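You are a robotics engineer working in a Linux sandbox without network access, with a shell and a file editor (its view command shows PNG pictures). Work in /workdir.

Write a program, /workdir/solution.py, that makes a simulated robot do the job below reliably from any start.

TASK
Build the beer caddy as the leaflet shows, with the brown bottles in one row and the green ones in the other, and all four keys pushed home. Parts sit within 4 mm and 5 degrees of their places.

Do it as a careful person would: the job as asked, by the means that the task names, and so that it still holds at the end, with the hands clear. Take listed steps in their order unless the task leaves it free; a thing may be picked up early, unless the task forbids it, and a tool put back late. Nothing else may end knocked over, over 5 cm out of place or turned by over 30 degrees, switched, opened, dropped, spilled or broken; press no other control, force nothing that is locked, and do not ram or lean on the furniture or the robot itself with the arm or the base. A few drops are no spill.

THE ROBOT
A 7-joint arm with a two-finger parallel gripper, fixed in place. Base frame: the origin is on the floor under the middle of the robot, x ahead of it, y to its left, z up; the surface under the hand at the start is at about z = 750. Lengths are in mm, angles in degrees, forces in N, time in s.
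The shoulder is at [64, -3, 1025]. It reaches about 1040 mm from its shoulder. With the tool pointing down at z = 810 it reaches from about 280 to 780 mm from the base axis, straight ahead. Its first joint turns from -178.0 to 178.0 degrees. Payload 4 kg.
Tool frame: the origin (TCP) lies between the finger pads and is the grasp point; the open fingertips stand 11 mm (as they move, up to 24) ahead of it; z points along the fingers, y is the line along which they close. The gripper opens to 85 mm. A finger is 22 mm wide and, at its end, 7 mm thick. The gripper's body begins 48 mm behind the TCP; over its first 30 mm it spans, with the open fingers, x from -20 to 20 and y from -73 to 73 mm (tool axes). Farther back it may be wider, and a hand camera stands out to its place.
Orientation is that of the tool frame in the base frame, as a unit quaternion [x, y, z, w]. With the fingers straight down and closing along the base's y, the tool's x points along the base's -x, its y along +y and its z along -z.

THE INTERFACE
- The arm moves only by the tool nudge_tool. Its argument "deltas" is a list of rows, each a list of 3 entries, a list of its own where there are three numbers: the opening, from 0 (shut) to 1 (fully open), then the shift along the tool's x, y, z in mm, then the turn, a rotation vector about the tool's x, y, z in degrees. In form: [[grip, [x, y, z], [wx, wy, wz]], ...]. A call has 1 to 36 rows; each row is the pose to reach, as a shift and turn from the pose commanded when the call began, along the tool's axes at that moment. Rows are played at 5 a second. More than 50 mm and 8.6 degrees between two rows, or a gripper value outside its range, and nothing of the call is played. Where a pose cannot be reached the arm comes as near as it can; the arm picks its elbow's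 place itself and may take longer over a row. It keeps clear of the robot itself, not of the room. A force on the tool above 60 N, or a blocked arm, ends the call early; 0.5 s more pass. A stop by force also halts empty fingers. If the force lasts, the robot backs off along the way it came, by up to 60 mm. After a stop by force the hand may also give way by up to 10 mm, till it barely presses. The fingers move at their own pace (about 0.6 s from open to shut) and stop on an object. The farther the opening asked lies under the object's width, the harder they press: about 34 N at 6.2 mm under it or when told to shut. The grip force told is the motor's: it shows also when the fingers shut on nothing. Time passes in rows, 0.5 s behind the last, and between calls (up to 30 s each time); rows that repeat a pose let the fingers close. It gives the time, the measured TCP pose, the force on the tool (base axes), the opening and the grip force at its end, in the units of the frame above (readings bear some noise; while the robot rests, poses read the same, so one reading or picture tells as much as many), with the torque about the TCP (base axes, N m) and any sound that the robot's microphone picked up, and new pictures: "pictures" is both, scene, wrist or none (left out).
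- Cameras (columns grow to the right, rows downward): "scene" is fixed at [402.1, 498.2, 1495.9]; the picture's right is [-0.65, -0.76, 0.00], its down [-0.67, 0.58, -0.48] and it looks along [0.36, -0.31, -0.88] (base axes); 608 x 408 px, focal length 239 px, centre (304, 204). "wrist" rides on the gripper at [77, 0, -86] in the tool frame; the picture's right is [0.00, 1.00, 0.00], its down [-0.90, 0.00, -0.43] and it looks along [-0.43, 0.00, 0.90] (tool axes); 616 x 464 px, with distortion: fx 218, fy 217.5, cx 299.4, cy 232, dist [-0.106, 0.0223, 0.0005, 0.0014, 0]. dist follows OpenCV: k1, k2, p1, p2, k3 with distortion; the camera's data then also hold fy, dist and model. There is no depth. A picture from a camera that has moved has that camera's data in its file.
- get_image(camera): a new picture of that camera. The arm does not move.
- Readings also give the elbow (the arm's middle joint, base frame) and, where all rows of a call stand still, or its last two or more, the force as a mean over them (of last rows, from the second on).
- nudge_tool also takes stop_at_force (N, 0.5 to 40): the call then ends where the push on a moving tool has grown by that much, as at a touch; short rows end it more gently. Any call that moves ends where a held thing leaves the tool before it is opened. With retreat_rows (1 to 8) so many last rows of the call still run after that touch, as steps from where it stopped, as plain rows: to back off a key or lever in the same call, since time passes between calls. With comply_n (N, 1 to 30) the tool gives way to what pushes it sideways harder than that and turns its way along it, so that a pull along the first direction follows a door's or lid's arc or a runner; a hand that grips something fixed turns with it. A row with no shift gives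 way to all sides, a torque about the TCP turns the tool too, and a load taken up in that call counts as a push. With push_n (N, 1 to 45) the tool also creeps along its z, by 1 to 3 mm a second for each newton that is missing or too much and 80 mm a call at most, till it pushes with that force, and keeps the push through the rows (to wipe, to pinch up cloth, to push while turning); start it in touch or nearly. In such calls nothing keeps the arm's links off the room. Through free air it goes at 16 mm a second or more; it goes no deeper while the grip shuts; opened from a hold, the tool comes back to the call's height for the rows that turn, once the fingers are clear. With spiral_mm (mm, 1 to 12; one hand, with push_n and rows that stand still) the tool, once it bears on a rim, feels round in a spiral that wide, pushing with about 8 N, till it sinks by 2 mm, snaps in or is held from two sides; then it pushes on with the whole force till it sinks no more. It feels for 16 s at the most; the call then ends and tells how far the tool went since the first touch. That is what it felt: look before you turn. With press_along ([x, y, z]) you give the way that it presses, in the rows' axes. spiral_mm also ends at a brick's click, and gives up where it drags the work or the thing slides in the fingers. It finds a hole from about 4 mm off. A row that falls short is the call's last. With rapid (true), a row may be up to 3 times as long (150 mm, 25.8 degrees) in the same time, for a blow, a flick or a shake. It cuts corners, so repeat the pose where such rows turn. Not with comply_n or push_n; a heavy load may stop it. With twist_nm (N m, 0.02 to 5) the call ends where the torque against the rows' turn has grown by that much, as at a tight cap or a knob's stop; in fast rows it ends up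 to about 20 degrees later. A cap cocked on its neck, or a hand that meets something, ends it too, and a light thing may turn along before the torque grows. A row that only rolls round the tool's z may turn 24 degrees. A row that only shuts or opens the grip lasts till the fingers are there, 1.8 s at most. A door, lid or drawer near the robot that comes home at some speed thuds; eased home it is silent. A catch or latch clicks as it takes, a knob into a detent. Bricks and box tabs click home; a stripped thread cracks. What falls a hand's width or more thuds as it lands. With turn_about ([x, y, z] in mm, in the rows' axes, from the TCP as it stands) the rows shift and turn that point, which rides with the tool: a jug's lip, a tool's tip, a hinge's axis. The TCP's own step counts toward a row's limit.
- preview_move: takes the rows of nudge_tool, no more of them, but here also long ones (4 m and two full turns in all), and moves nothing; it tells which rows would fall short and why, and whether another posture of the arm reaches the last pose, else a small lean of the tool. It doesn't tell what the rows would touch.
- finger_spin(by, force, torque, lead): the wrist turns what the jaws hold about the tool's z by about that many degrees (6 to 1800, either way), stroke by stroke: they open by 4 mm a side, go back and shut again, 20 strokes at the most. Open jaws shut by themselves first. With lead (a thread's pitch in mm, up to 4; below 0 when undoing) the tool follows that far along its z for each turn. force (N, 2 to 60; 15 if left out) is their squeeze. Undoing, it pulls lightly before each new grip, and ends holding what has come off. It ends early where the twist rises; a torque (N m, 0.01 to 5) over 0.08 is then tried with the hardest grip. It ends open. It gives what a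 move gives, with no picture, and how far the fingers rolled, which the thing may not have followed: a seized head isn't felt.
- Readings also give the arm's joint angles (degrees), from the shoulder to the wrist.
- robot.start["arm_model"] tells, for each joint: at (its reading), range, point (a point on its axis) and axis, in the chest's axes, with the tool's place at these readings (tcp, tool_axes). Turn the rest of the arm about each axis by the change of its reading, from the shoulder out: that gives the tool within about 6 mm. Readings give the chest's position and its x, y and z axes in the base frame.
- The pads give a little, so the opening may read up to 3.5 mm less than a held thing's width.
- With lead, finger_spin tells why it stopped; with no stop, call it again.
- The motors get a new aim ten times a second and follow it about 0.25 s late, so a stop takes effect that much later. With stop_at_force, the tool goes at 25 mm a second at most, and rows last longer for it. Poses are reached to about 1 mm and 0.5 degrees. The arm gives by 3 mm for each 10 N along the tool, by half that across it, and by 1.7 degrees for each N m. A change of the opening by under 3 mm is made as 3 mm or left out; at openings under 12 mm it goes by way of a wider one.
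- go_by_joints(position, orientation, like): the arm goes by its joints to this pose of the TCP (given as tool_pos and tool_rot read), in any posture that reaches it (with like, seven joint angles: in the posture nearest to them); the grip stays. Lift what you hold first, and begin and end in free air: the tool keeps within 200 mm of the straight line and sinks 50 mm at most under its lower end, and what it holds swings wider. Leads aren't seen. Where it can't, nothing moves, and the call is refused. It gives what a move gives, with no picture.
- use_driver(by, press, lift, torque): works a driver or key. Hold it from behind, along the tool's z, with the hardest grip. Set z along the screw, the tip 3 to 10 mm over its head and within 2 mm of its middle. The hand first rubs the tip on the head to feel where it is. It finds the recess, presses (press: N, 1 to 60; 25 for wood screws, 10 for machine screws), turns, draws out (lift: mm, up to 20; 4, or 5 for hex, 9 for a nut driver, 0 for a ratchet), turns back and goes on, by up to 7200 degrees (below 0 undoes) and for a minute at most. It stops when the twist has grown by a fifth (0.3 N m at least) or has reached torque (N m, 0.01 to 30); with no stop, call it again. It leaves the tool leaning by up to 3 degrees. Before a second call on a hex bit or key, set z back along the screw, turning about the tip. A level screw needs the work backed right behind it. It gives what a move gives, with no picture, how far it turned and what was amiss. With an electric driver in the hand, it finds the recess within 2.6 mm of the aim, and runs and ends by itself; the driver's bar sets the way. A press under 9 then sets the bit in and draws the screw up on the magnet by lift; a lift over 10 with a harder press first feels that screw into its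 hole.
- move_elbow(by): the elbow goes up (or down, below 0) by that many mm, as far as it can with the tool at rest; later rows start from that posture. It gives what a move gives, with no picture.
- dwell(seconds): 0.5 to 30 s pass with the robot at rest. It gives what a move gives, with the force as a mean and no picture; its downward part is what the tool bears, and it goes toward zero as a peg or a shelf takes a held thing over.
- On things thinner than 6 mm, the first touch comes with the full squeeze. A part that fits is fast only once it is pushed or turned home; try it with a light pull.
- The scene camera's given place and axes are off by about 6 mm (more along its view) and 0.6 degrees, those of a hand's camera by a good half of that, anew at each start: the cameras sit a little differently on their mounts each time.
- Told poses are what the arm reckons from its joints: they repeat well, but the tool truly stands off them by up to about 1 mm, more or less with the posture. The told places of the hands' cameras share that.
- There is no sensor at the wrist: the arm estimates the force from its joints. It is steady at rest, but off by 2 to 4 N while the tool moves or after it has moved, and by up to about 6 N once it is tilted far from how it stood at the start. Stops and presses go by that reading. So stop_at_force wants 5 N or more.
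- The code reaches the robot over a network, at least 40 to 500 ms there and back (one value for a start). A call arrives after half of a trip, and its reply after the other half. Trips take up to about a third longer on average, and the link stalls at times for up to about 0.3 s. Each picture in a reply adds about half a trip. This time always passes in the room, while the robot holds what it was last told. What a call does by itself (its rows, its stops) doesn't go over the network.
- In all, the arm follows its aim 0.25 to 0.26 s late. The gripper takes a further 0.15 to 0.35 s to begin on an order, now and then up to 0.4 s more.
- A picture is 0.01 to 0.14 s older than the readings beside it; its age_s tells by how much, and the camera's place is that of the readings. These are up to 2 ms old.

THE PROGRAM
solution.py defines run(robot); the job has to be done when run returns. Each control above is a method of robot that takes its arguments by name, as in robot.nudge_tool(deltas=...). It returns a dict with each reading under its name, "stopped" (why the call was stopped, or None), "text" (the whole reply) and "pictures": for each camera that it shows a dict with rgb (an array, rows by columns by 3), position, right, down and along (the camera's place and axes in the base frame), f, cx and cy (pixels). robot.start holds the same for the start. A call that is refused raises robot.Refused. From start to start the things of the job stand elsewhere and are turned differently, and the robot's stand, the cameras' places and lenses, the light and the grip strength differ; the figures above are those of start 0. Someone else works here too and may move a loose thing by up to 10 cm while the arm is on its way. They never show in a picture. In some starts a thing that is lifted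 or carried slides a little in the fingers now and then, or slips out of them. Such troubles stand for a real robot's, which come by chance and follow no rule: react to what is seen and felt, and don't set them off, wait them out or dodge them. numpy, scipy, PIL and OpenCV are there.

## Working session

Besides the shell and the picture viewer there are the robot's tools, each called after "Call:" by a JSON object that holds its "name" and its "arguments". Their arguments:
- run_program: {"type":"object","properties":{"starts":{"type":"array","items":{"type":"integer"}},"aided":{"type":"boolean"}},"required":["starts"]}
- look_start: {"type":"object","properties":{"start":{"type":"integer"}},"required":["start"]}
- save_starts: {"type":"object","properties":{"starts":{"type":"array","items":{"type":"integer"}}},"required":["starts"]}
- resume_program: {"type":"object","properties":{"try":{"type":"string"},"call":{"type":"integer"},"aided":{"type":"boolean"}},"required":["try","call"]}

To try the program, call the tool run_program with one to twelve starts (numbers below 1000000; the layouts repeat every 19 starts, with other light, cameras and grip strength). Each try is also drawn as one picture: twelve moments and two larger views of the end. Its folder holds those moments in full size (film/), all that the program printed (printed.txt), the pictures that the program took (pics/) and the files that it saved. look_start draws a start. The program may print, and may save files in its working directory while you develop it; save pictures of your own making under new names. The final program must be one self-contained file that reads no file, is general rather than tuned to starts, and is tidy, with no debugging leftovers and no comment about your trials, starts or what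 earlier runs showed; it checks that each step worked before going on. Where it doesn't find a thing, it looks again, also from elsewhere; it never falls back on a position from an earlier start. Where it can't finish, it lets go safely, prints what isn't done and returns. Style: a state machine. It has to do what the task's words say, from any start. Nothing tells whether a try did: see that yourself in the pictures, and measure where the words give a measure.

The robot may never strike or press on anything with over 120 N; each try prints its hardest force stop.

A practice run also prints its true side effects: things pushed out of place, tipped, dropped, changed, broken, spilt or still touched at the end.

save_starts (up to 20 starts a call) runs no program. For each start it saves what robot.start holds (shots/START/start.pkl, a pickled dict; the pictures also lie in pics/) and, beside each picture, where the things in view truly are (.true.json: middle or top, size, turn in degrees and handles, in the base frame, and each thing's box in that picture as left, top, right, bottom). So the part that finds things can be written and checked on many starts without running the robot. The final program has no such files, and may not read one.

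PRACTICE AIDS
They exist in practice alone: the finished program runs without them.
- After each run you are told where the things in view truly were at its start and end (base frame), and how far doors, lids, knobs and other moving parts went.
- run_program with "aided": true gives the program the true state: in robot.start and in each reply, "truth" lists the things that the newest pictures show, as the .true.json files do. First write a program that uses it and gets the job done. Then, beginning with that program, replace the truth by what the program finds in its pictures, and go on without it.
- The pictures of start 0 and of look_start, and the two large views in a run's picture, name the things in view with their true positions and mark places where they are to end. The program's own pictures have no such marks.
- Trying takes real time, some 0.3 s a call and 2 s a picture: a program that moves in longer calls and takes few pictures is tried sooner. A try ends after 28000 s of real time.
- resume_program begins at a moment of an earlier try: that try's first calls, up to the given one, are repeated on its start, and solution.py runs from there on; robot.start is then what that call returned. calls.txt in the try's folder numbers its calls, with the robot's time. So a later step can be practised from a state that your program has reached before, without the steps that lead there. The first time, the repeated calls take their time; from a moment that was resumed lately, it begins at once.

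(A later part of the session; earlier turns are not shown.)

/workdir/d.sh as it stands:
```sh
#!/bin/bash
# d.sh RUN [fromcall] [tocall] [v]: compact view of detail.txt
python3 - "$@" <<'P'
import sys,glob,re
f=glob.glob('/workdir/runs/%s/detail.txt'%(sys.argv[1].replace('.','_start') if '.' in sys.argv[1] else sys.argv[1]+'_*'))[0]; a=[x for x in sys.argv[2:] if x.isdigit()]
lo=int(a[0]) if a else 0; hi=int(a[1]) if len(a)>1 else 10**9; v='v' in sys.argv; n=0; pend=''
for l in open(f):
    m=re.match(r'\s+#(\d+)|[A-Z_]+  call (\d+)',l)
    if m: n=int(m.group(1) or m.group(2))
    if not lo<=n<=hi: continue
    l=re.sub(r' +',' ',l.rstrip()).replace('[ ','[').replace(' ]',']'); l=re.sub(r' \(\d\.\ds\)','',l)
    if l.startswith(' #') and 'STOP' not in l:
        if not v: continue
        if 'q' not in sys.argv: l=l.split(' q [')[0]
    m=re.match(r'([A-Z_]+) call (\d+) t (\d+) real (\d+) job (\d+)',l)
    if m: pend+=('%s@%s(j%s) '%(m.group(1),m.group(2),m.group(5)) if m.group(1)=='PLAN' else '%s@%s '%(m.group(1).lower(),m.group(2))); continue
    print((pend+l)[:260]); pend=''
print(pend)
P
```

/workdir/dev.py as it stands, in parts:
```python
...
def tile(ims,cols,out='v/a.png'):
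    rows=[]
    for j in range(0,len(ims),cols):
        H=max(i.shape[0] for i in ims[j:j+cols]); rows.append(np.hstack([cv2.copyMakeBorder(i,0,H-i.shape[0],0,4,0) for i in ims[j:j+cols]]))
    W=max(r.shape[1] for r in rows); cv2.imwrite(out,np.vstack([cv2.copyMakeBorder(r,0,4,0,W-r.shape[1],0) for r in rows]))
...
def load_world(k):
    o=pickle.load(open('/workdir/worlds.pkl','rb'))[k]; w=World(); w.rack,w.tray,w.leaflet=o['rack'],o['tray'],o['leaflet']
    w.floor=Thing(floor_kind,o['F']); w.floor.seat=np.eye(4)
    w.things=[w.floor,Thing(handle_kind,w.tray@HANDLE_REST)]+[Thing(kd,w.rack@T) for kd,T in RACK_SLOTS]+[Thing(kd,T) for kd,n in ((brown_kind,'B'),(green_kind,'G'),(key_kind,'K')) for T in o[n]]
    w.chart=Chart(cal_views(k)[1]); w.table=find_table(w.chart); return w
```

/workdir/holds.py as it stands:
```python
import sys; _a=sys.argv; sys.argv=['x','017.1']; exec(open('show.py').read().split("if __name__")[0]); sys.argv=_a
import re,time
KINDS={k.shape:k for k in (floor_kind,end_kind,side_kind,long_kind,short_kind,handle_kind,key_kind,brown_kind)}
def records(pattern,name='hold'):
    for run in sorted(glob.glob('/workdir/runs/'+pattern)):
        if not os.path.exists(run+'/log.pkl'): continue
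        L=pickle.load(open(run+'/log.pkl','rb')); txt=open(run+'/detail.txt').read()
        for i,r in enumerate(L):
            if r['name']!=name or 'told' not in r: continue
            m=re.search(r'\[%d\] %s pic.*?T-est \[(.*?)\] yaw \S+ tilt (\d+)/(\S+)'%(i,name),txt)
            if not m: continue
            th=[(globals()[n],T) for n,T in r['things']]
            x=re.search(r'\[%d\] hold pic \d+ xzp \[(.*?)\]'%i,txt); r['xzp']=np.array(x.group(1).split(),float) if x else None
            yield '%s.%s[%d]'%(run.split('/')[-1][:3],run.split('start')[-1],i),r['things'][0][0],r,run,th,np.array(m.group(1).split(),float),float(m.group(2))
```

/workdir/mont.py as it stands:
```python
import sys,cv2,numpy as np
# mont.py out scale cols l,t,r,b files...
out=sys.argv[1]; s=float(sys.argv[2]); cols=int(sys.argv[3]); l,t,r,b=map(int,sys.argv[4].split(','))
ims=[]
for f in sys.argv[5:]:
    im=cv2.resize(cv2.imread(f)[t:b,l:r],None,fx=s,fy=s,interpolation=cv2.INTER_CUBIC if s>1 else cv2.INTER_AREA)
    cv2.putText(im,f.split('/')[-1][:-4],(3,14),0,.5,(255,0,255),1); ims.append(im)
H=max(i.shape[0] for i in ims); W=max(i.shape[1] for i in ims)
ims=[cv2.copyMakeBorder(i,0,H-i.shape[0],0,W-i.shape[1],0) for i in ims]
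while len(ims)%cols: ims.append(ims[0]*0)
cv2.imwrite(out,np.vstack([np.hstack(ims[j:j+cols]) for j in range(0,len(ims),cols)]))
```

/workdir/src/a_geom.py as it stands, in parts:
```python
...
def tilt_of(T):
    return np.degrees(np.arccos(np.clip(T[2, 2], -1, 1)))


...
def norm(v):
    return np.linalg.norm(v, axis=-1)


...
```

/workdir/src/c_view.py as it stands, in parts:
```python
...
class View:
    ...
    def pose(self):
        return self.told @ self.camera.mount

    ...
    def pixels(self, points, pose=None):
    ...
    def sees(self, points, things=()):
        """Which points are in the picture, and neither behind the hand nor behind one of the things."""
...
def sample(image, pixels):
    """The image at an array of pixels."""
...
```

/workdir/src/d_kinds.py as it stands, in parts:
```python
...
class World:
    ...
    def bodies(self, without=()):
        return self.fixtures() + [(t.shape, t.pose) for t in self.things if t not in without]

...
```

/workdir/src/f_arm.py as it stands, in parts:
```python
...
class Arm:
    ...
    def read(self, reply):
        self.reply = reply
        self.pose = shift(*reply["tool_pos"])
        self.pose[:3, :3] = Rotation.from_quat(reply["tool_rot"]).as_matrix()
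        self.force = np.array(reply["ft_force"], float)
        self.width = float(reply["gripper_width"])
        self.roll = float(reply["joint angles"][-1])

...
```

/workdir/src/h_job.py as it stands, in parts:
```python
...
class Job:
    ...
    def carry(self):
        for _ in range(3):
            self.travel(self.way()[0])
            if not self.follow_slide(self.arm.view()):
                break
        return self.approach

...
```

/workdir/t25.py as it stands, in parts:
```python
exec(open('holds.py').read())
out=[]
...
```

```bash
cd /workdir; ./d.sh 019.20 476 500; echo; ./d.sh 019.20 690 740; echo;  ./d.sh 019.29 165 190; ./d.sh 019.29 573 600
```

```text
PLAN@476(j17)  plan handle key: key at [572.5 316.6 780.] tilt 0 g4 -> [115.4 0. 232.]
inspect@476  [137] key pic 481 score 1.17 at [572.5 316.8 780.] z [0. 0. 100.] T-est [-0.8 0.4 0.] yaw 0.3 tilt 0/0.0
pick@481  [138] refit pic 483 key d [-0.4 0.2 -0.3] sh 0.95 n 74 T-est [-1.2 0.5 0.] yaw 0.6 tilt 0/0.0
carry@488  [140] slide pic 491 SLID [-2.2 -0.4 2.] sh 0.96 n 48 T-est [-0.2 -0.2 -0.4] yaw 1.2 tilt 1/2.2
TROUBLE the key has slid in the fingers
recover@491 carry@492  [141] slide pic 495 still sh 0.96 n 48 T-est [0.2 0.1 -1.] yaw 0.6 tilt 2/0.3
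approach@495 align@496  [142] slide pic 497 SLID [1.2 1.3 -1.7] sh 1.00 n 48 T-est [-0.4 0.7 0.6] yaw 0.6 tilt 2/1.9
 [143] hold pic 497 xzp [-0.6 0.5 -0.2] cad [-1.8 -1.9 -0.2 -0.9 0.] sh 0.88 n 42 sup 0.82 T-est [0.5 0.9 0.8] yaw 0.6 tilt 2/2.1 | T-est [2.4 1.7 0.2]
 [144] slide pic 499 still sh 1.00 n 48 T-est [0.7 0.2 0.6] yaw 0.5 tilt 1/0.0
 [145] hold pic 499 xzp [0.1 0.3 -0.1] cad [-1.1 -1.5 -0. -0.5 0.] sh 0.88 n 42 sup 0.82 T-est [0.7 0.1 1.] yaw 0.5 tilt 1/0.1 | T-est [1.7 1.3 0.]
insert@499 

insert@690  touch beyond 1.2
release@699 survey@701  [190] key pic 717 score 1.09 at [571.5 164.1 757.] z [-100. 0. 0.] T-est [0. -0.8 0.9] yaw -27.3 tilt 90/90.0
 [191] key pic 717 score 0.95 at [569.3 318.5 780.] z [0. 0. 100.] T-est [-1.3 1. 0.] yaw -0.8 tilt 0/0.0
 [192] stock pic 717 ['floor 420,12 t0', 'key 571,164 t90', 'key 569,318 t0']
PLAN@717(j17)  plan handle key: key at [569.3 318.5 780.] tilt 0 g0 -> [115.4 0. 232.]
inspect@717  [193] key pic 721 score 1.16 at [569.1 318.3 780.] z [0. 0. 100.] T-est [-1.4 0.7 0.] yaw -1.9 tilt 0/0.0
pick@721  [194] refit pic 723 key d [0.1 -0.5 -1.9] sh 0.99 n 77 T-est [-1. 0.3 0.] yaw -0.0 tilt 0/0.0
carry@728  [196] slide pic 731 still sh 0.97 n 40 T-est [-1. -0.6 -3.5] yaw -0.0 tilt 1/0.3
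approach@731 align@732  [197] slide pic 733 still sh 0.93 n 40 T-est [-0.5 -0.3 -3.4] yaw -0.0 tilt 1/0.2
 [198] hold pic 733 xzp [0.5 0.7 -0.1] cad [0.4 0.7 0.9 -0.1 -0.9] sh 0.86 n 38 sup 0.85 T-est [-1. -0.2 -2.8] yaw -0.0 tilt 1/0.2 | T-est [0.3 -1. -0.9]
insert@733  touch beyond -3.0
 touch beyond -2.6
 touch beyond -1.6


PLAN@165(j3)  plan floor key: key at [329.9 424.7 772.] tilt 0 g8 -> [-115.4 0. 4.]
inspect@165  [49] key pic 169 score 0.40 at [328.9 423.7 772.] z [0. 0. 100.] T-est [1.2 -0.6 0.] yaw -13.0 tilt 0/0.0
 plan floor key: key at [328.9 423.7 772.] tilt 0 g8 -> [-115.4 0. 4.]
pick@169  [50] refit pic 171 key d [0.2 0.5 -11.7] sh 0.81 n 87 T-est [0.8 -0.1 0.] yaw -1.4 tilt 0/0.0
carry@176  [52] slide pic 179 SLID [2.3 1.5 -1.4] sh 0.57 n 48 T-est [-1. -0.4 -0.2] yaw 0.1 tilt 0/1.3
TROUBLE the key has slid in the fingers
recover@179 carry@180  [53] slide pic 183 SLID [-0.8 -0.6 1.3] sh 1.00 n 48 T-est [-1.5 -0.4 -0.5] yaw 0.6 tilt 1/1.0
 [54] slide pic 185 still sh 1.00 n 48 T-est [-1. 0.4 -0.9] yaw -0.2 tilt 0/0.2
approach@185 align@186  [55] slide pic 187 still sh 1.00 n 48 T-est [-1.1 0.5 -0.3] yaw -0.2 tilt 0/0.1
 [56] hold pic 187 xzp [-0.3 -0. 0.1] cad [0.1 -1.6 0. 0.2 0.] sh 0.91 n 43 sup 0.72 T-est [-0.9 0.1 -0.4] yaw -0.2 tilt 0/0.3 | T-est [-0.9 1.7 -0.]
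insert@187 
PLAN@573(j17)  plan handle key: key at [628.1 132.9 772.] tilt 0 g0 -> [-115.4 0. 232.]
inspect@573  UNEXPECTED caddy handle [519.0, -96.0, 996.0] yaw 90.0 tilt 0 off 5
 [164] key pic 577 score 0.71 at [627.8 131.5 772.] z [0. 0. 100.] T-est [-0. -0.5 0.] yaw 2.3 tilt 0/0.0
 plan handle key: key at [627.8 131.5 772.] tilt 0 g0 -> [-115.4 0. 232.]
pick@577  [165] refit pic 579 key d [-0.3 0.3 0.7] sh 0.94 n 73 T-est [0.1 -0.9 0.] yaw 1.6 tilt 0/0.0
carry@584  [167] slide pic 586 SLID [-1.5 -0.1 5.] sh 0.80 n 44 T-est [0.5 0.3 -0.] yaw -0.8 tilt 1/5.0
TROUBLE the key has slid in the fingers
recover@586 carry@587  [168] slide pic 589 SLID [1.6 0.6 -5.] sh 1.00 n 44 T-est [-0.1 -0.5 0.1] yaw -0.4 tilt 5/5.1
 [169] slide pic 591 still sh 0.95 n 44 T-est [-0.4 -0.5 0.2] yaw -0.5 tilt 0/0.2
approach@591 align@592  [170] slide pic 593 still sh 0.93 n 44 T-est [0. -0.6 0.] yaw -0.5 tilt 0/0.2
 [171] hold pic 593 xzp [0. 0.3 -0.2] cad [-0.5 0. 0.1 0.2 0.] sh 0.88 n 38 sup 0.90 T-est [0.1 -0.6 0.3] yaw -0.5 tilt 0/0.0 | T-est [0.7 0.1 -0.1]
insert@593  touch beyond 0.5
```

```bash
cd /workdir; ./d.sh 019.22 421 470 v | cut -c1-220; echo; ./d.sh 019.23 517 560 | cut -c1-220; ./d.sh 019.19 0 30| cut -c1-420;  ./d.sh 019.19 107 125| cut -c1-420
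```

```text
PLAN@421(j14)  plan green bottle: green bottle at [730.7 432.2 853.5] tilt 0 g6 -> [0. -33. 26.]
inspect@421 pick@421  #422 rows 19 sf None p [696.9 422.9 982.] F [-0.1 2. 1.9] w 52.3
 UNEXPECTED amber ale bottle [566.0, -56.0, 871.0] yaw -117.0 tilt 0 off 5
 [122] refit pic 423 green bottle d [-0.5 -0.2] sh 0.61 n 22 T?
 #424 rows 2 sf None p [696.3 423.4 982.9] F [-0.4 1.5 2.7] w 52.3
 #425 rows 8 sf 10 p [724.7 431. 942.2] F [-0.5 0. 3.1] w 52.3
 #426 rows 1 sf None p [724.7 430.8 942.2] F [-0.8 0.4 2.4] w 26.9
 #428 rows 7 sf 25 p [724.6 430.4 986.7] F [0.2 1.8 -2.7] w 26.9
carry@428  #429 rows 30 sf None p [499.6 20.4 1173.6] F [-0.5 0. -2.6] w 26.9
 [124] slide pic 430 SLID [-9.8 15.2 -0.3] sh 1.00 n 18 T?
 #431 rows 2 sf None p [499.6 20.1 1192.1] F [-1.1 0.3 -3.] w 26.9
 [125] slide pic 432 still sh 0.83 n 18 T?
approach@432  #433 rows 18 sf 15 p [499.8 19.5 1166.4] F [-1.7 0. -1.5] w 26.9
 #433 STOP stopped in row 7: the force on the tool changed by as much a [-1.7 0. -1.5]
TROUBLE the hand touched something
recover@433  #434 rows 7 sf 30 p [499.7 19.6 1192.8] F [-0.8 0.6 -3.2] w 26.9
carry@434  #435 rows 2 sf None p [499.7 19.6 1192.9] F [-0.8 0.6 -3.1] w 26.9
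 [126] slide pic 436 still sh 0.78 n 18 T?
approach@436  #437 rows 18 sf 15 p [499.6 18.9 1166.6] F [0.2 0.7 -2.2] w 26.9
 #437 STOP stopped in row 7: the force on the tool changed by as much a [0.2 0.7 -2.2]
TROUBLE the hand touched something
recover@437  #438 rows 7 sf 30 p [499.8 20.5 1191.2] F [0.6 -1.1 -3.6] w 26.9
carry@438  #439 rows 25 sf None p [725.8 429.4 1020.8] F [0.3 2.3 -1.8] w 26.9
 [127] slide pic 440 still sh 0.56 n 18 T?
approach@440  #441 rows 6 sf 15 p [724. 430. 993.9] F [-2. 1.2 -2.1] w 26.9
align@441  [128] slide pic 442 still sh 0.61 n 18 T?
 [129] hold pic 442 xzp [-0.2 -0.4 -0.] cad [0.3 -0.7 0. 0. 0.] sh 0.67 n 14 sup 0.77 T? | T-est [-0.1 1. -0.]
insert@442  #443 rows 3 sf 14 p [724.8 430.1 988.4] F [-1. 2.4 -2.2] w 26.9
 #444 rows 2 sf 14 p [724.3 430.6 985.] F [-2.6 1.4 -2.] w 26.9
 #445 rows 10 sf 14 p [724.9 430.2 975.8] F [-1.1 1. -2.] w 26.9
 #446 rows 2 sf 14 p [724.2 430.5 976.9] F [-0.7 1.9 -1.3] w 26.9
 #447 rows 10 sf 14 p [724.9 430.4 968.1] F [0. 0.6 -1.1] w 26.9
 #448 rows 2 sf 12 p [724.9 430.5 966.2] F [-1.7 1.3 -0.8] w 26.9
 #449 rows 4 sf 16.0 p [725. 430.8 966.2] F [-2.7 0.7 6.7] w 26.9
 touch beyond -6.1
 #450 rows 2 sf None p [724.1 430.2 966.2] F [0.2 1.6 -0.4] w 26.9
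release@450  #451 rows 1 sf None p [724.8 430.5 966.9] F [0.1 1.2 3.5] w 52.3
 #452 rows 8 sf 15 p [696.4 423.1 1007.2] F [0.1 2.7 1.2] w 52.3
survey@452  #453 rows 21 sf None p [469.3 -150.4 1129.8] F [0.4 0.9 0.4] w 52.3
 #455 rows 10 sf None p [469.3 180.4 1129.4] F [-0.4 -0.5 0.8] w 52.3
 #457 rows 11 sf None p [600.3 59. 1080.] F [0.1 1.2 2.] w 51.9
 #459 rows 8 sf None p [540. 330.3 1079.7] F [-1.1 0.5 0.4] w 51.9
 #461 rows 12 sf None p [429.9 470. 1110.3] F [-1.3 0.6 2.] w 52.3
 #463 rows 5 sf None p [429.9 329.4 1130.3] F [-1. 0.3 2.5] w 52.3
 #465 rows 10 sf None p [449.6 -0.6 1129.3] F [-0.7 0.3 1.8] w 52.3
 #467 rows 9 sf None p [430.6 -279.8 1129.5] F [0.4 -0.3 0.9] w 52.3
 [130] key pic 468 score 0.97 at [657.8 201.1 769.] z [0. 100. 0.] T-est [-1. -0. 0.6] yaw 0.6 tilt 90/90.0
 [131] key pic 468 score 0.83 at [680.1 -101.5 757.] z [-100. 0. 0.] T-est [-0. -0.8 -1.5] yaw 0.3 tilt 90/90.0
 [132] stock pic 468 ['floor 544,18 t0', 'handl 578,280 t0', 'green 879,420 t97', 'key 657,201 t90', 'key 680,-101 t90']
PLAN@468(j14)  plan None
 plan None
TROUBLE no way to take a green bottle
recover@468  #469 rows 5 sf 30 p [430.7 -279.7 1144.9] F [-1.1 0.3 1.7] w 52.3
survey@469  #470 rows 2 sf None p [429.8 -279.3 1129.9] F [-0.6 -0.9 0.2] w 52.3


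PLAN@517(j13)  plan green bottle: green bottle at [367.8 338.8 853.5] tilt 0 g0 -> [-65.6 -33. 26.]
inspect@517 pick@517  [155] refit pic 519 green bottle d [0.6 -0.3] sh 0.75 n 96 T?
carry@524  UNEXPECTED pale ale bottle [463.0, -104.0, 1087.0] yaw 180.0 tilt 18 off 22
 [157] slide pic 526 SLID [-0. -2.7 8.3] sh 0.51 n 88 T-est [-8.5 -0.8 -1.9] yaw - tilt 18/8.0
 UNEXPECTED pale ale bottle [464.0, -116.0, 1084.0] yaw 179.0 tilt 10 off 9
 [158] slide pic 528 still sh 0.49 n 88 T-est [-8.3 -0.3 -1.7] yaw - tilt 10/0.2
approach@528 align@529  UNEXPECTED pale ale bottle [453.0, -149.0, 968.0] yaw 179.0 tilt 10 off 8
 [159] slide pic 530 still sh 0.51 n 88 T-est [-7.7 -0.6 -1.7] yaw - tilt 10/0.2
 [160] hold pic 530 xzp [0.8 -0.7 -0.] cad [1.6 -0.7 0.1 -0.3 0.] sh 0.53 n 55 sup 0.69 T-est [-6.9 -0.8 -2.3] yaw - tilt 10/0.3 | T-est [-1.8 0.2 -0.1]
insert@530  UNEXPECTED pale ale bottle [453.0, -149.0, 934.0] yaw 180.0 tilt 10 off 9
 [161] hold pic 537 xzp [0.2 -0.1 0.1] cad [1.5 -0.6 0.1 -0.2 0.] sh 0.50 n 51 sup 0.71 T-est [-8.3 -0.3 -2.] yaw - tilt 10/0.1 | T-est [-1.8 0.1 -0.1]
 UNEXPECTED pale ale bottle [452.0, -149.0, 934.0] yaw 180.0 tilt 10 off 8
 [162] hold pic 541 xzp [0.1 -0.2 0.1] cad [2.2 -0.6 0.1 -0.2 0.] sh 0.56 n 58 sup 0.69 T-est [-7.2 -1. -2.9] yaw - tilt 10/0.2 | T-est [-2.5 0. -0.1]
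 [163] hold pic 545 xzp [-0.2 -0.3 0.1] cad [2. -0.6 0.2 -0.2 0.] sh 0.57 n 59 sup 0.67 T-est [-8. -0.7 -2.8] yaw - tilt 11/0.2 | T-est [-2.2 0.1 -0.2]
 [164] hold pic 549 xzp [0.2 -0. 0.1] cad [1.8 -0.6 0.2 -0.1 0.] sh 0.55 n 57 sup 0.68 T-est [-7.5 -0.5 -2.9] yaw - tilt 11/0.2 | T-est [-2.1 0. -0.2]
TROUBLE the part does not go in
recover@549 carry@551  UNEXPECTED pale ale bottle [463.0, -117.0, 1083.0] yaw 180.0 tilt 11 off 8
 [165] slide pic 553 still sh 0.48 n 88 T-est [-7.7 -0. -3.1] yaw - tilt 11/0.2
approach@553 align@554  UNEXPECTED pale ale bottle [454.0, -149.0, 967.0] yaw 179.0 tilt 10 off 8
 [166] slide pic 555 still sh 0.51 n 88 T-est [-7.7 -0.2 -2.9] yaw - tilt 10/0.2
 [167] hold pic 555 xzp [0.5 -0.2 0.] cad [1.9 -0.5 0.2 -0.2 0.] sh 0.57 n 59 sup 0.67 T-est [-7.2 -0.4 -2.9] yaw - tilt 10/0.2 | T-est [-2.2 -0.1 -0.2]
insert@555 
rise@1 survey@2  mount [3.99, 1.96, -10.13, -0.16, -0.43, -0.03] (array([512.3, 131.5]), np.float64(25.26), 'T-est [-0.5 -0.3 0.] yaw -0.3 tilt 0/0.0')
 [0] key pic 18 score 0.85 at [438.6 284.2 772.] z [0. 0. 100.] T-est [0. -0.4 0.] yaw -2.6 tilt 0/0.0
 [1] key pic 18 score 0.84 at [544.3 341.4 780.] z [0. 0. 100.] T-est [-0.1 -0.8 0.] yaw -2.6 tilt 0/0.0
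 [2] key pic 18 score 0.50 at [716.3 403. 772.] z [0. 0. 100.] T-est [-1.1 0.6 0.] yaw -5.1 tilt 0/0.0
 [3] key pic 18 score 0.84 at [448. 329.9 780.] z [0. 0. 100.] T-est [-0.7 -0.5 0.] yaw -5.4 tilt 0/0.0
 [4] stock pic 18 ['handl 527,378 t0', 'short 467,-111 t0', 'short 627,-125 t0', 'long 543,-162 t0', 'side 540,-205 t0', 'side 536,-249 t0', 'end 532,-293 t0', 'end 528,-337 t0', 'brown 526,447 t0', 'brown 447,448 t0', 'brown 630,450 t0', 'green 664,535 t0', '
calibrate@18  mount [-0.3, 2.79, -9.85, -0.08, 0.02, 0.15] (array([512. , 131.4]), np.float64(25.22), 'T-est [-0.2 -0.4 0.] yaw -0.2 tilt 0/0.0')
 site (array([520. , 100.9]), 80)
PLAN@27(j0)  plan set down the floor: floor at [512. 131.4 763.] tilt 0 g0 -> [520. 100.9 750.]
inspect@27 pick@27  [5] refit pic 29 floor d [-0.6 0.2 -0.1] sh 0.85 n 264 T-est [0.3 -0.9 0.] yaw -0.1 tilt 0/0.0

PLAN@107(j2)  plan None (27.8s)
 plan None (113.3s)
TROUBLE no way to take a key
recover@107 survey@108  [33] key pic 124 score 0.58 at [715.9 403. 772.] z [0. 0. 100.] T-est [-1.4 0.3 0.] yaw -1.9 tilt 0/0.0
 [34] key pic 124 score 0.90 at [543.9 341.2 780.] z [0. 0. 100.] T-est [0.3 -1. 0.] yaw 0.1 tilt 0/0.0
 [35] key pic 124 score 0.57 at [438.9 285. 772.] z [0. 0. 100.] T-est [-0.6 -0.8 0.] yaw 8.0 tilt 0/0.0
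 [36] key pic 124 score 0.68 at [447.3 330.1 780.] z [0. 0. 100.] T-est [-0.2 -1.3 0.] yaw 4.6 tilt 0/0.0
 [37] stock pic 124 ['floor 520,101 t0', 'handl 527,378 t0', 'short 467,-111 t0', 'short 627,-125 t0', 'long 543,-162 t0', 'side 540,-205 t0', 'side 536,-249 t0', 'brown 526,446 t0', 'brown 447,448 t0', 'brown 631,448 t0', 'green 664,535 t0', 'green 574,540 t0
PLAN@124(j2)  plan None (15.9s)
 plan None (103.4s)
TROUBLE no way to take a key
recover@124 survey@125 
```

```bash
cd /workdir; python3 show.py 019.23 156 157 158 159 both s=2 c=4 crop=200,60,420,400; cp v/a.png v/b.png; python3 show.py 019.22 123 124 125 127 both s=2 c=4 crop=200,100,420,400; python3 mont.py 2>/dev/null | head -3; python3 - <<'E'
import cv2,numpy as np
a,b=cv2.imread('/workdir/v/b.png'),cv2.imread('/workdir/v/a.png')
o=np.vstack([a,b]); cv2.imwrite('/workdir/v/a.png',cv2.resize(o,None,fx=.7,fy=.7,interpolation=cv2.INTER_AREA))
E
```

```text
(no output)
```

View /workdir/v/a.png

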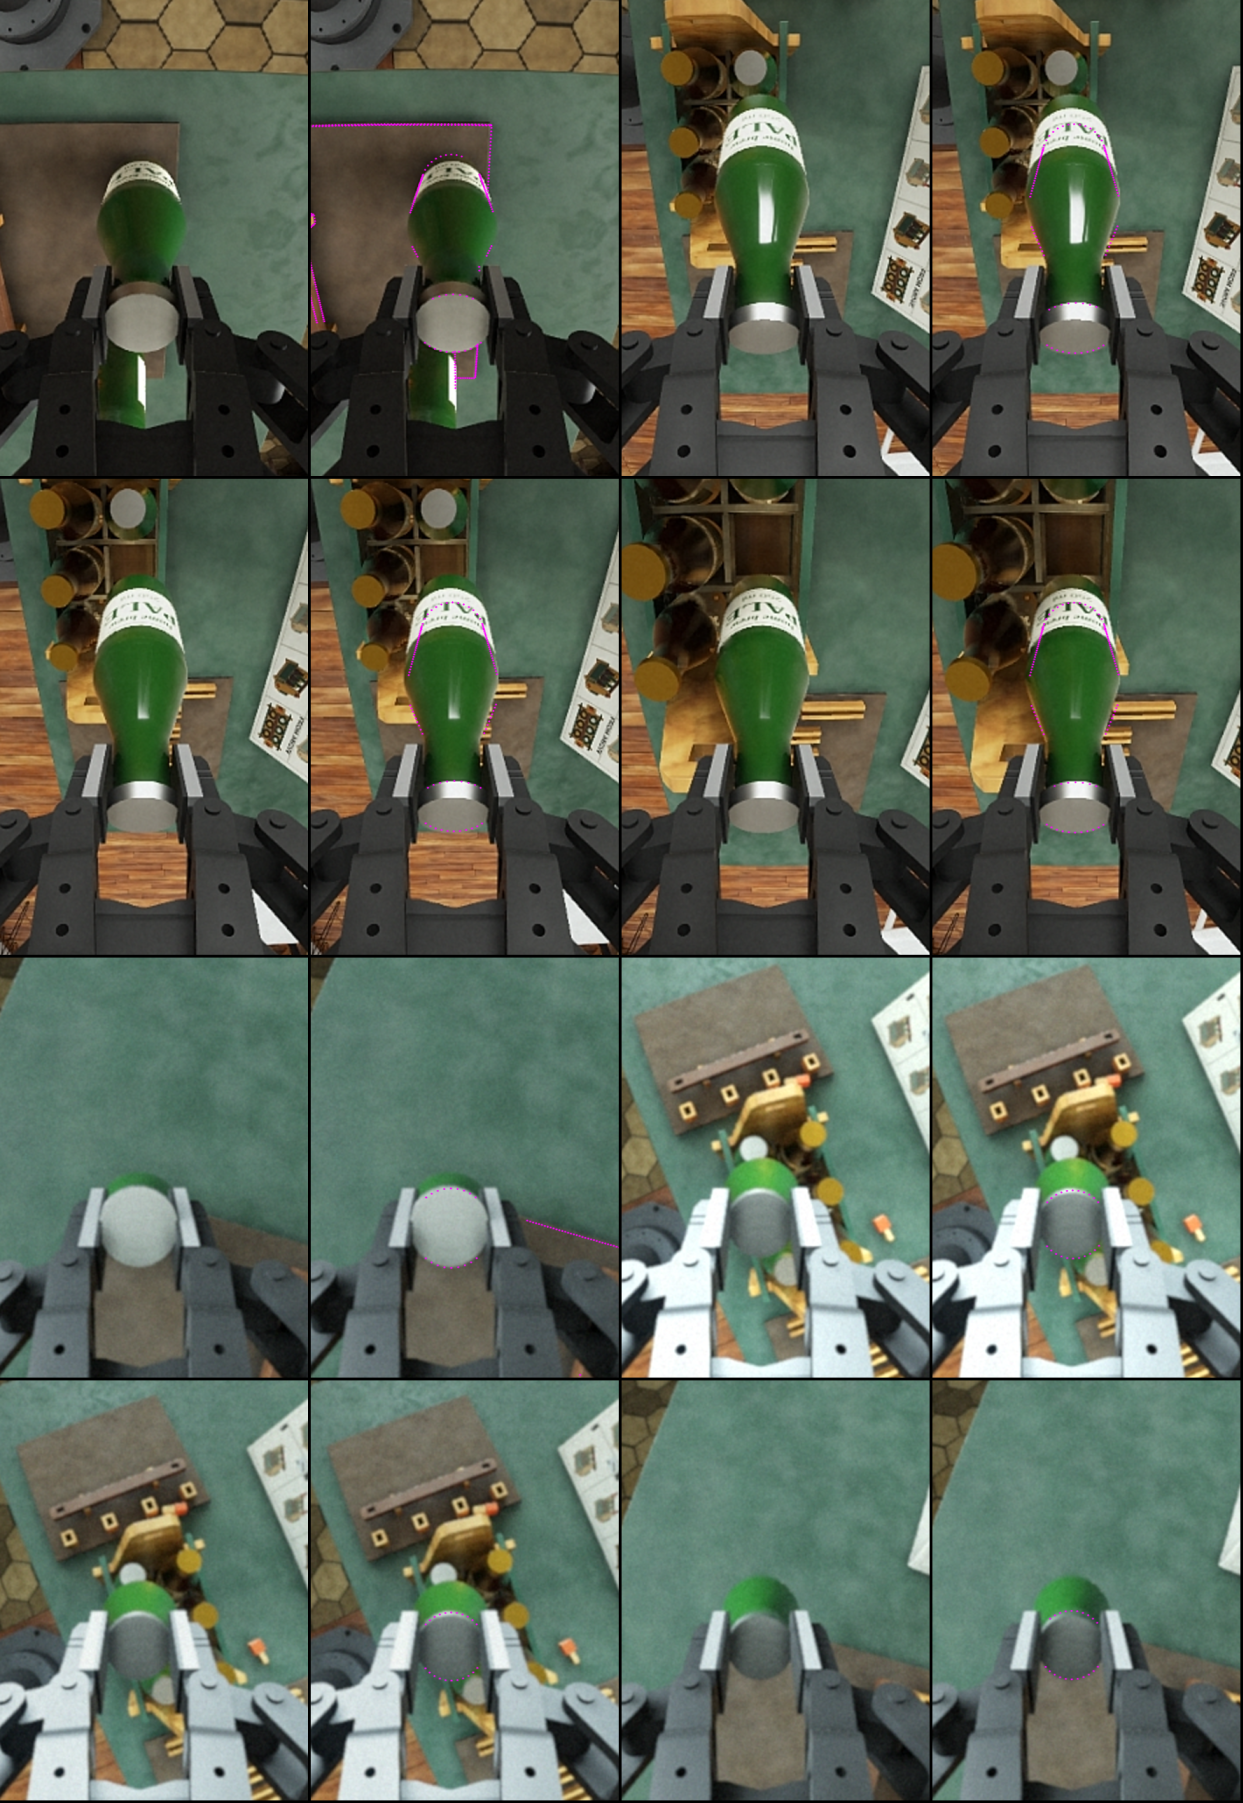

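```bash
cd /workdir; cat > t28.py <<'E'
exec(open('holds.py').read())
ims=[]
for k in (0,2,4,10,13):
    w=load_world(k); vs=w.chart.views
    for th in [t for t in w.things if t.kind in BOTTLES]:
        if not (tilt_of(th.pose)>45 or (k in (0,4) and len(ims)<9)): continue
        ang=np.radians(np.arange(0,360,1.5)); zs=np.arange(195,-5,-.5)
        r=np.interp(zs,[0,105,150,186,191],[27.6,27.6,13,13,14])
        P=np.stack([r[:,None]*np.cos(ang),r[:,None]*np.sin(ang),zs[:,None]+0*ang],-1); N=np.stack([np.cos(ang),np.sin(ang),0*ang],-1)@th.pose[:3,:3].T
        P=carry(th.pose,P); best=np.zeros(P.shape[:2]); im=np.zeros(P.shape)
        for v in vs:
            ray=v.eye-P; q=np.sum(ray*N,-1)/norm(ray)**2*v.sees(P.reshape(-1,3),w.bodies([th])).reshape(P.shape[:2])
            c=sample(v.rgb,v.pixels(P)); im[q>best]=c[q>best]; best=np.maximum(best,q)
        im=np.ascontiguousarray(im[...,::-1].astype('u1'))
        for z in range(0,200,20): cv2.line(im,(0,int((195-z)*2)),(12,int((195-z)*2)),(255,0,255),1); cv2.putText(im,str(z),(13,int((195-z)*2)+4),0,.35,(255,0,255),1)
        ims.append(im)
tile(ims[:12],6)
E
python3 t28.py
```

```text
(no output)
```

View /workdir/v/a.png

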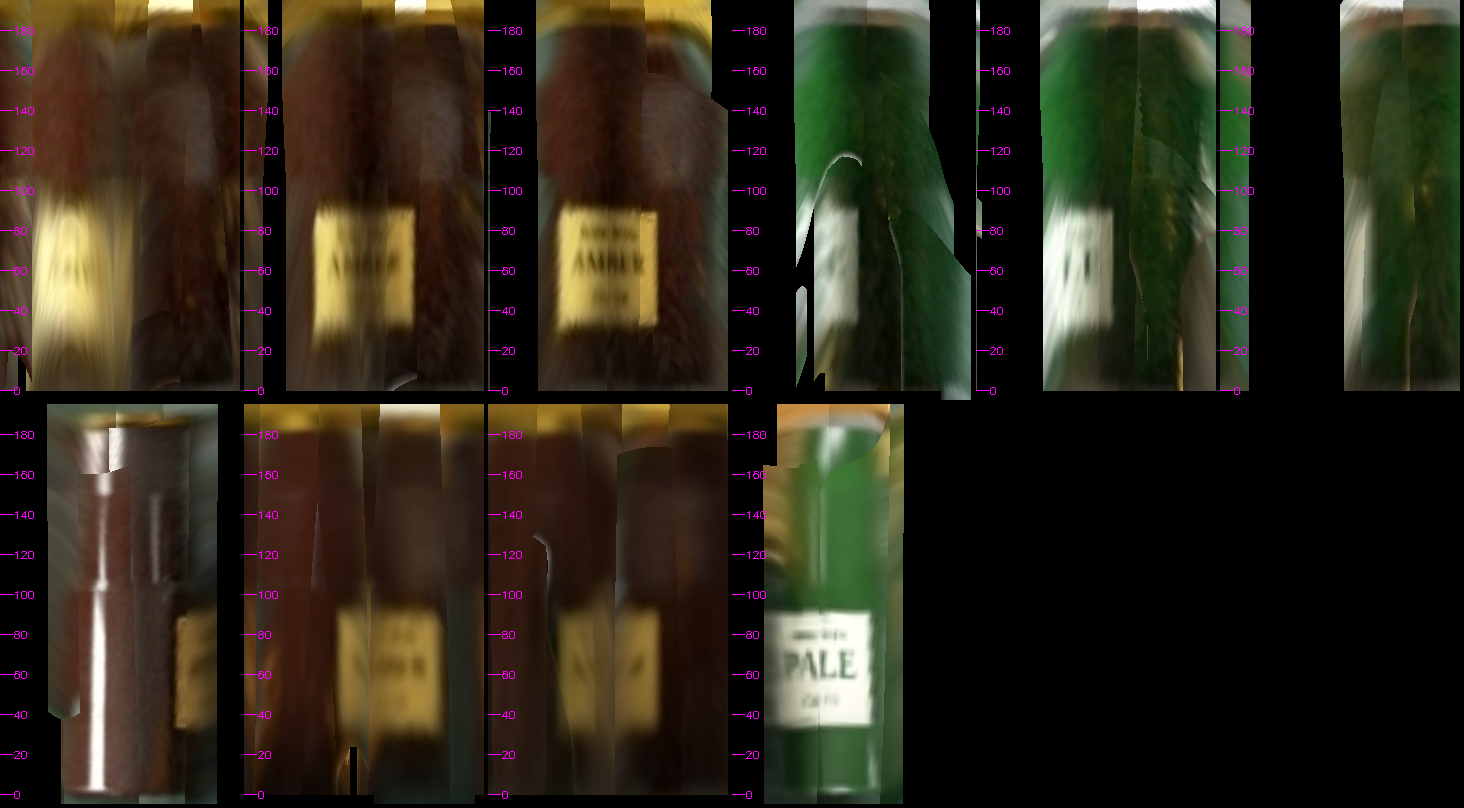

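```bash
cd /workdir; cat t25.py; grep -h "slide pic" runs/019_start2[0-9]/detail.txt | grep -o "([0-9.]*s)" | tr -d '(s)' | sort -n | awk '{a[NR]=$1; s+=$1} END{print NR, a[int(NR/2)], s}'; for s in 28; do grep -o "^ *\(\[[0-9]*\] \)\?[a-z]* .*([0-9.]*s)" runs/019_start$s/detail.txt | sed 's/\[[0-9]*\] //' | awk '{t=$NF; gsub(/[(s)]/,"",t); S[$1]+=t; N[$1]++} END{for(k in S) print k,N[k],S[k]}'; done
```

```text
exec(open('holds.py').read())
out=[]
for tag,name,r,run,th,err,tilt in records(sys.argv[1],'slide'):
    shape,P=th[0]; kind=KINDS[shape]; v=logview(r,0,run)
    s=Sighting.__new__(Sighting); s.points,s.ways=r['points'],r['ways']
    true=carry(P,shape.centre)+P[:3,:3]@err
    src=open('src/e_find.py').read(); 
    if 'fs2' not in globals():
        code=src[src.index('def fit_slide'):src.index('def fit_with_caddy')].replace('def fit_slide','def fs2').replace('return max([still] + slid, key=lambda fit: fit.merit)','return still,max(slid,key=lambda fit: fit.merit)'); exec(code)
    a,b=fs2(v,s,kind,r['width'])
    P0=v.tool@r['held']; P1=v.tool@b.change@r['held']
    e0=(true-carry(P0,shape.centre))@P0[:3,:3]; e1=(true-carry(P1,shape.centre))@P1[:3,:3]
    out.append((name,tag,a.merit,b.merit,a.share,b.share,unscrew(b.change)[[0,2,4]],e0,e1,tilt,tilt_of(P0),tilt_of(P1)))
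pickle.dump(out,open('slides.pkl','wb'))
np.set_printoptions(precision=1,suppress=True)
for o in sorted(out,key=lambda o:(o[0],o[3]-o[2])):
    if o[3]>o[2]-.7 or norm(o[7][[0,2]])>3.5: print('%-6s %-11s gain %.1f sh %.2f %.2f'%(o[0],o[1],o[3]-o[2],o[4],o[5]),o[6],'e0',o[7][[0,2]],'e1',o[8][[0,2]],'tilt %d / %.1f %.1f'%o[9:])
print(len(out))
341 0.4 173.8
refit 21 0.3
stock 1 11.5
site 1 5.9
key 9 6.4
seat 23 51.2
hold 31 29.4
plan 23 14.5
mount 2 1.1
slide 42 18.9
```

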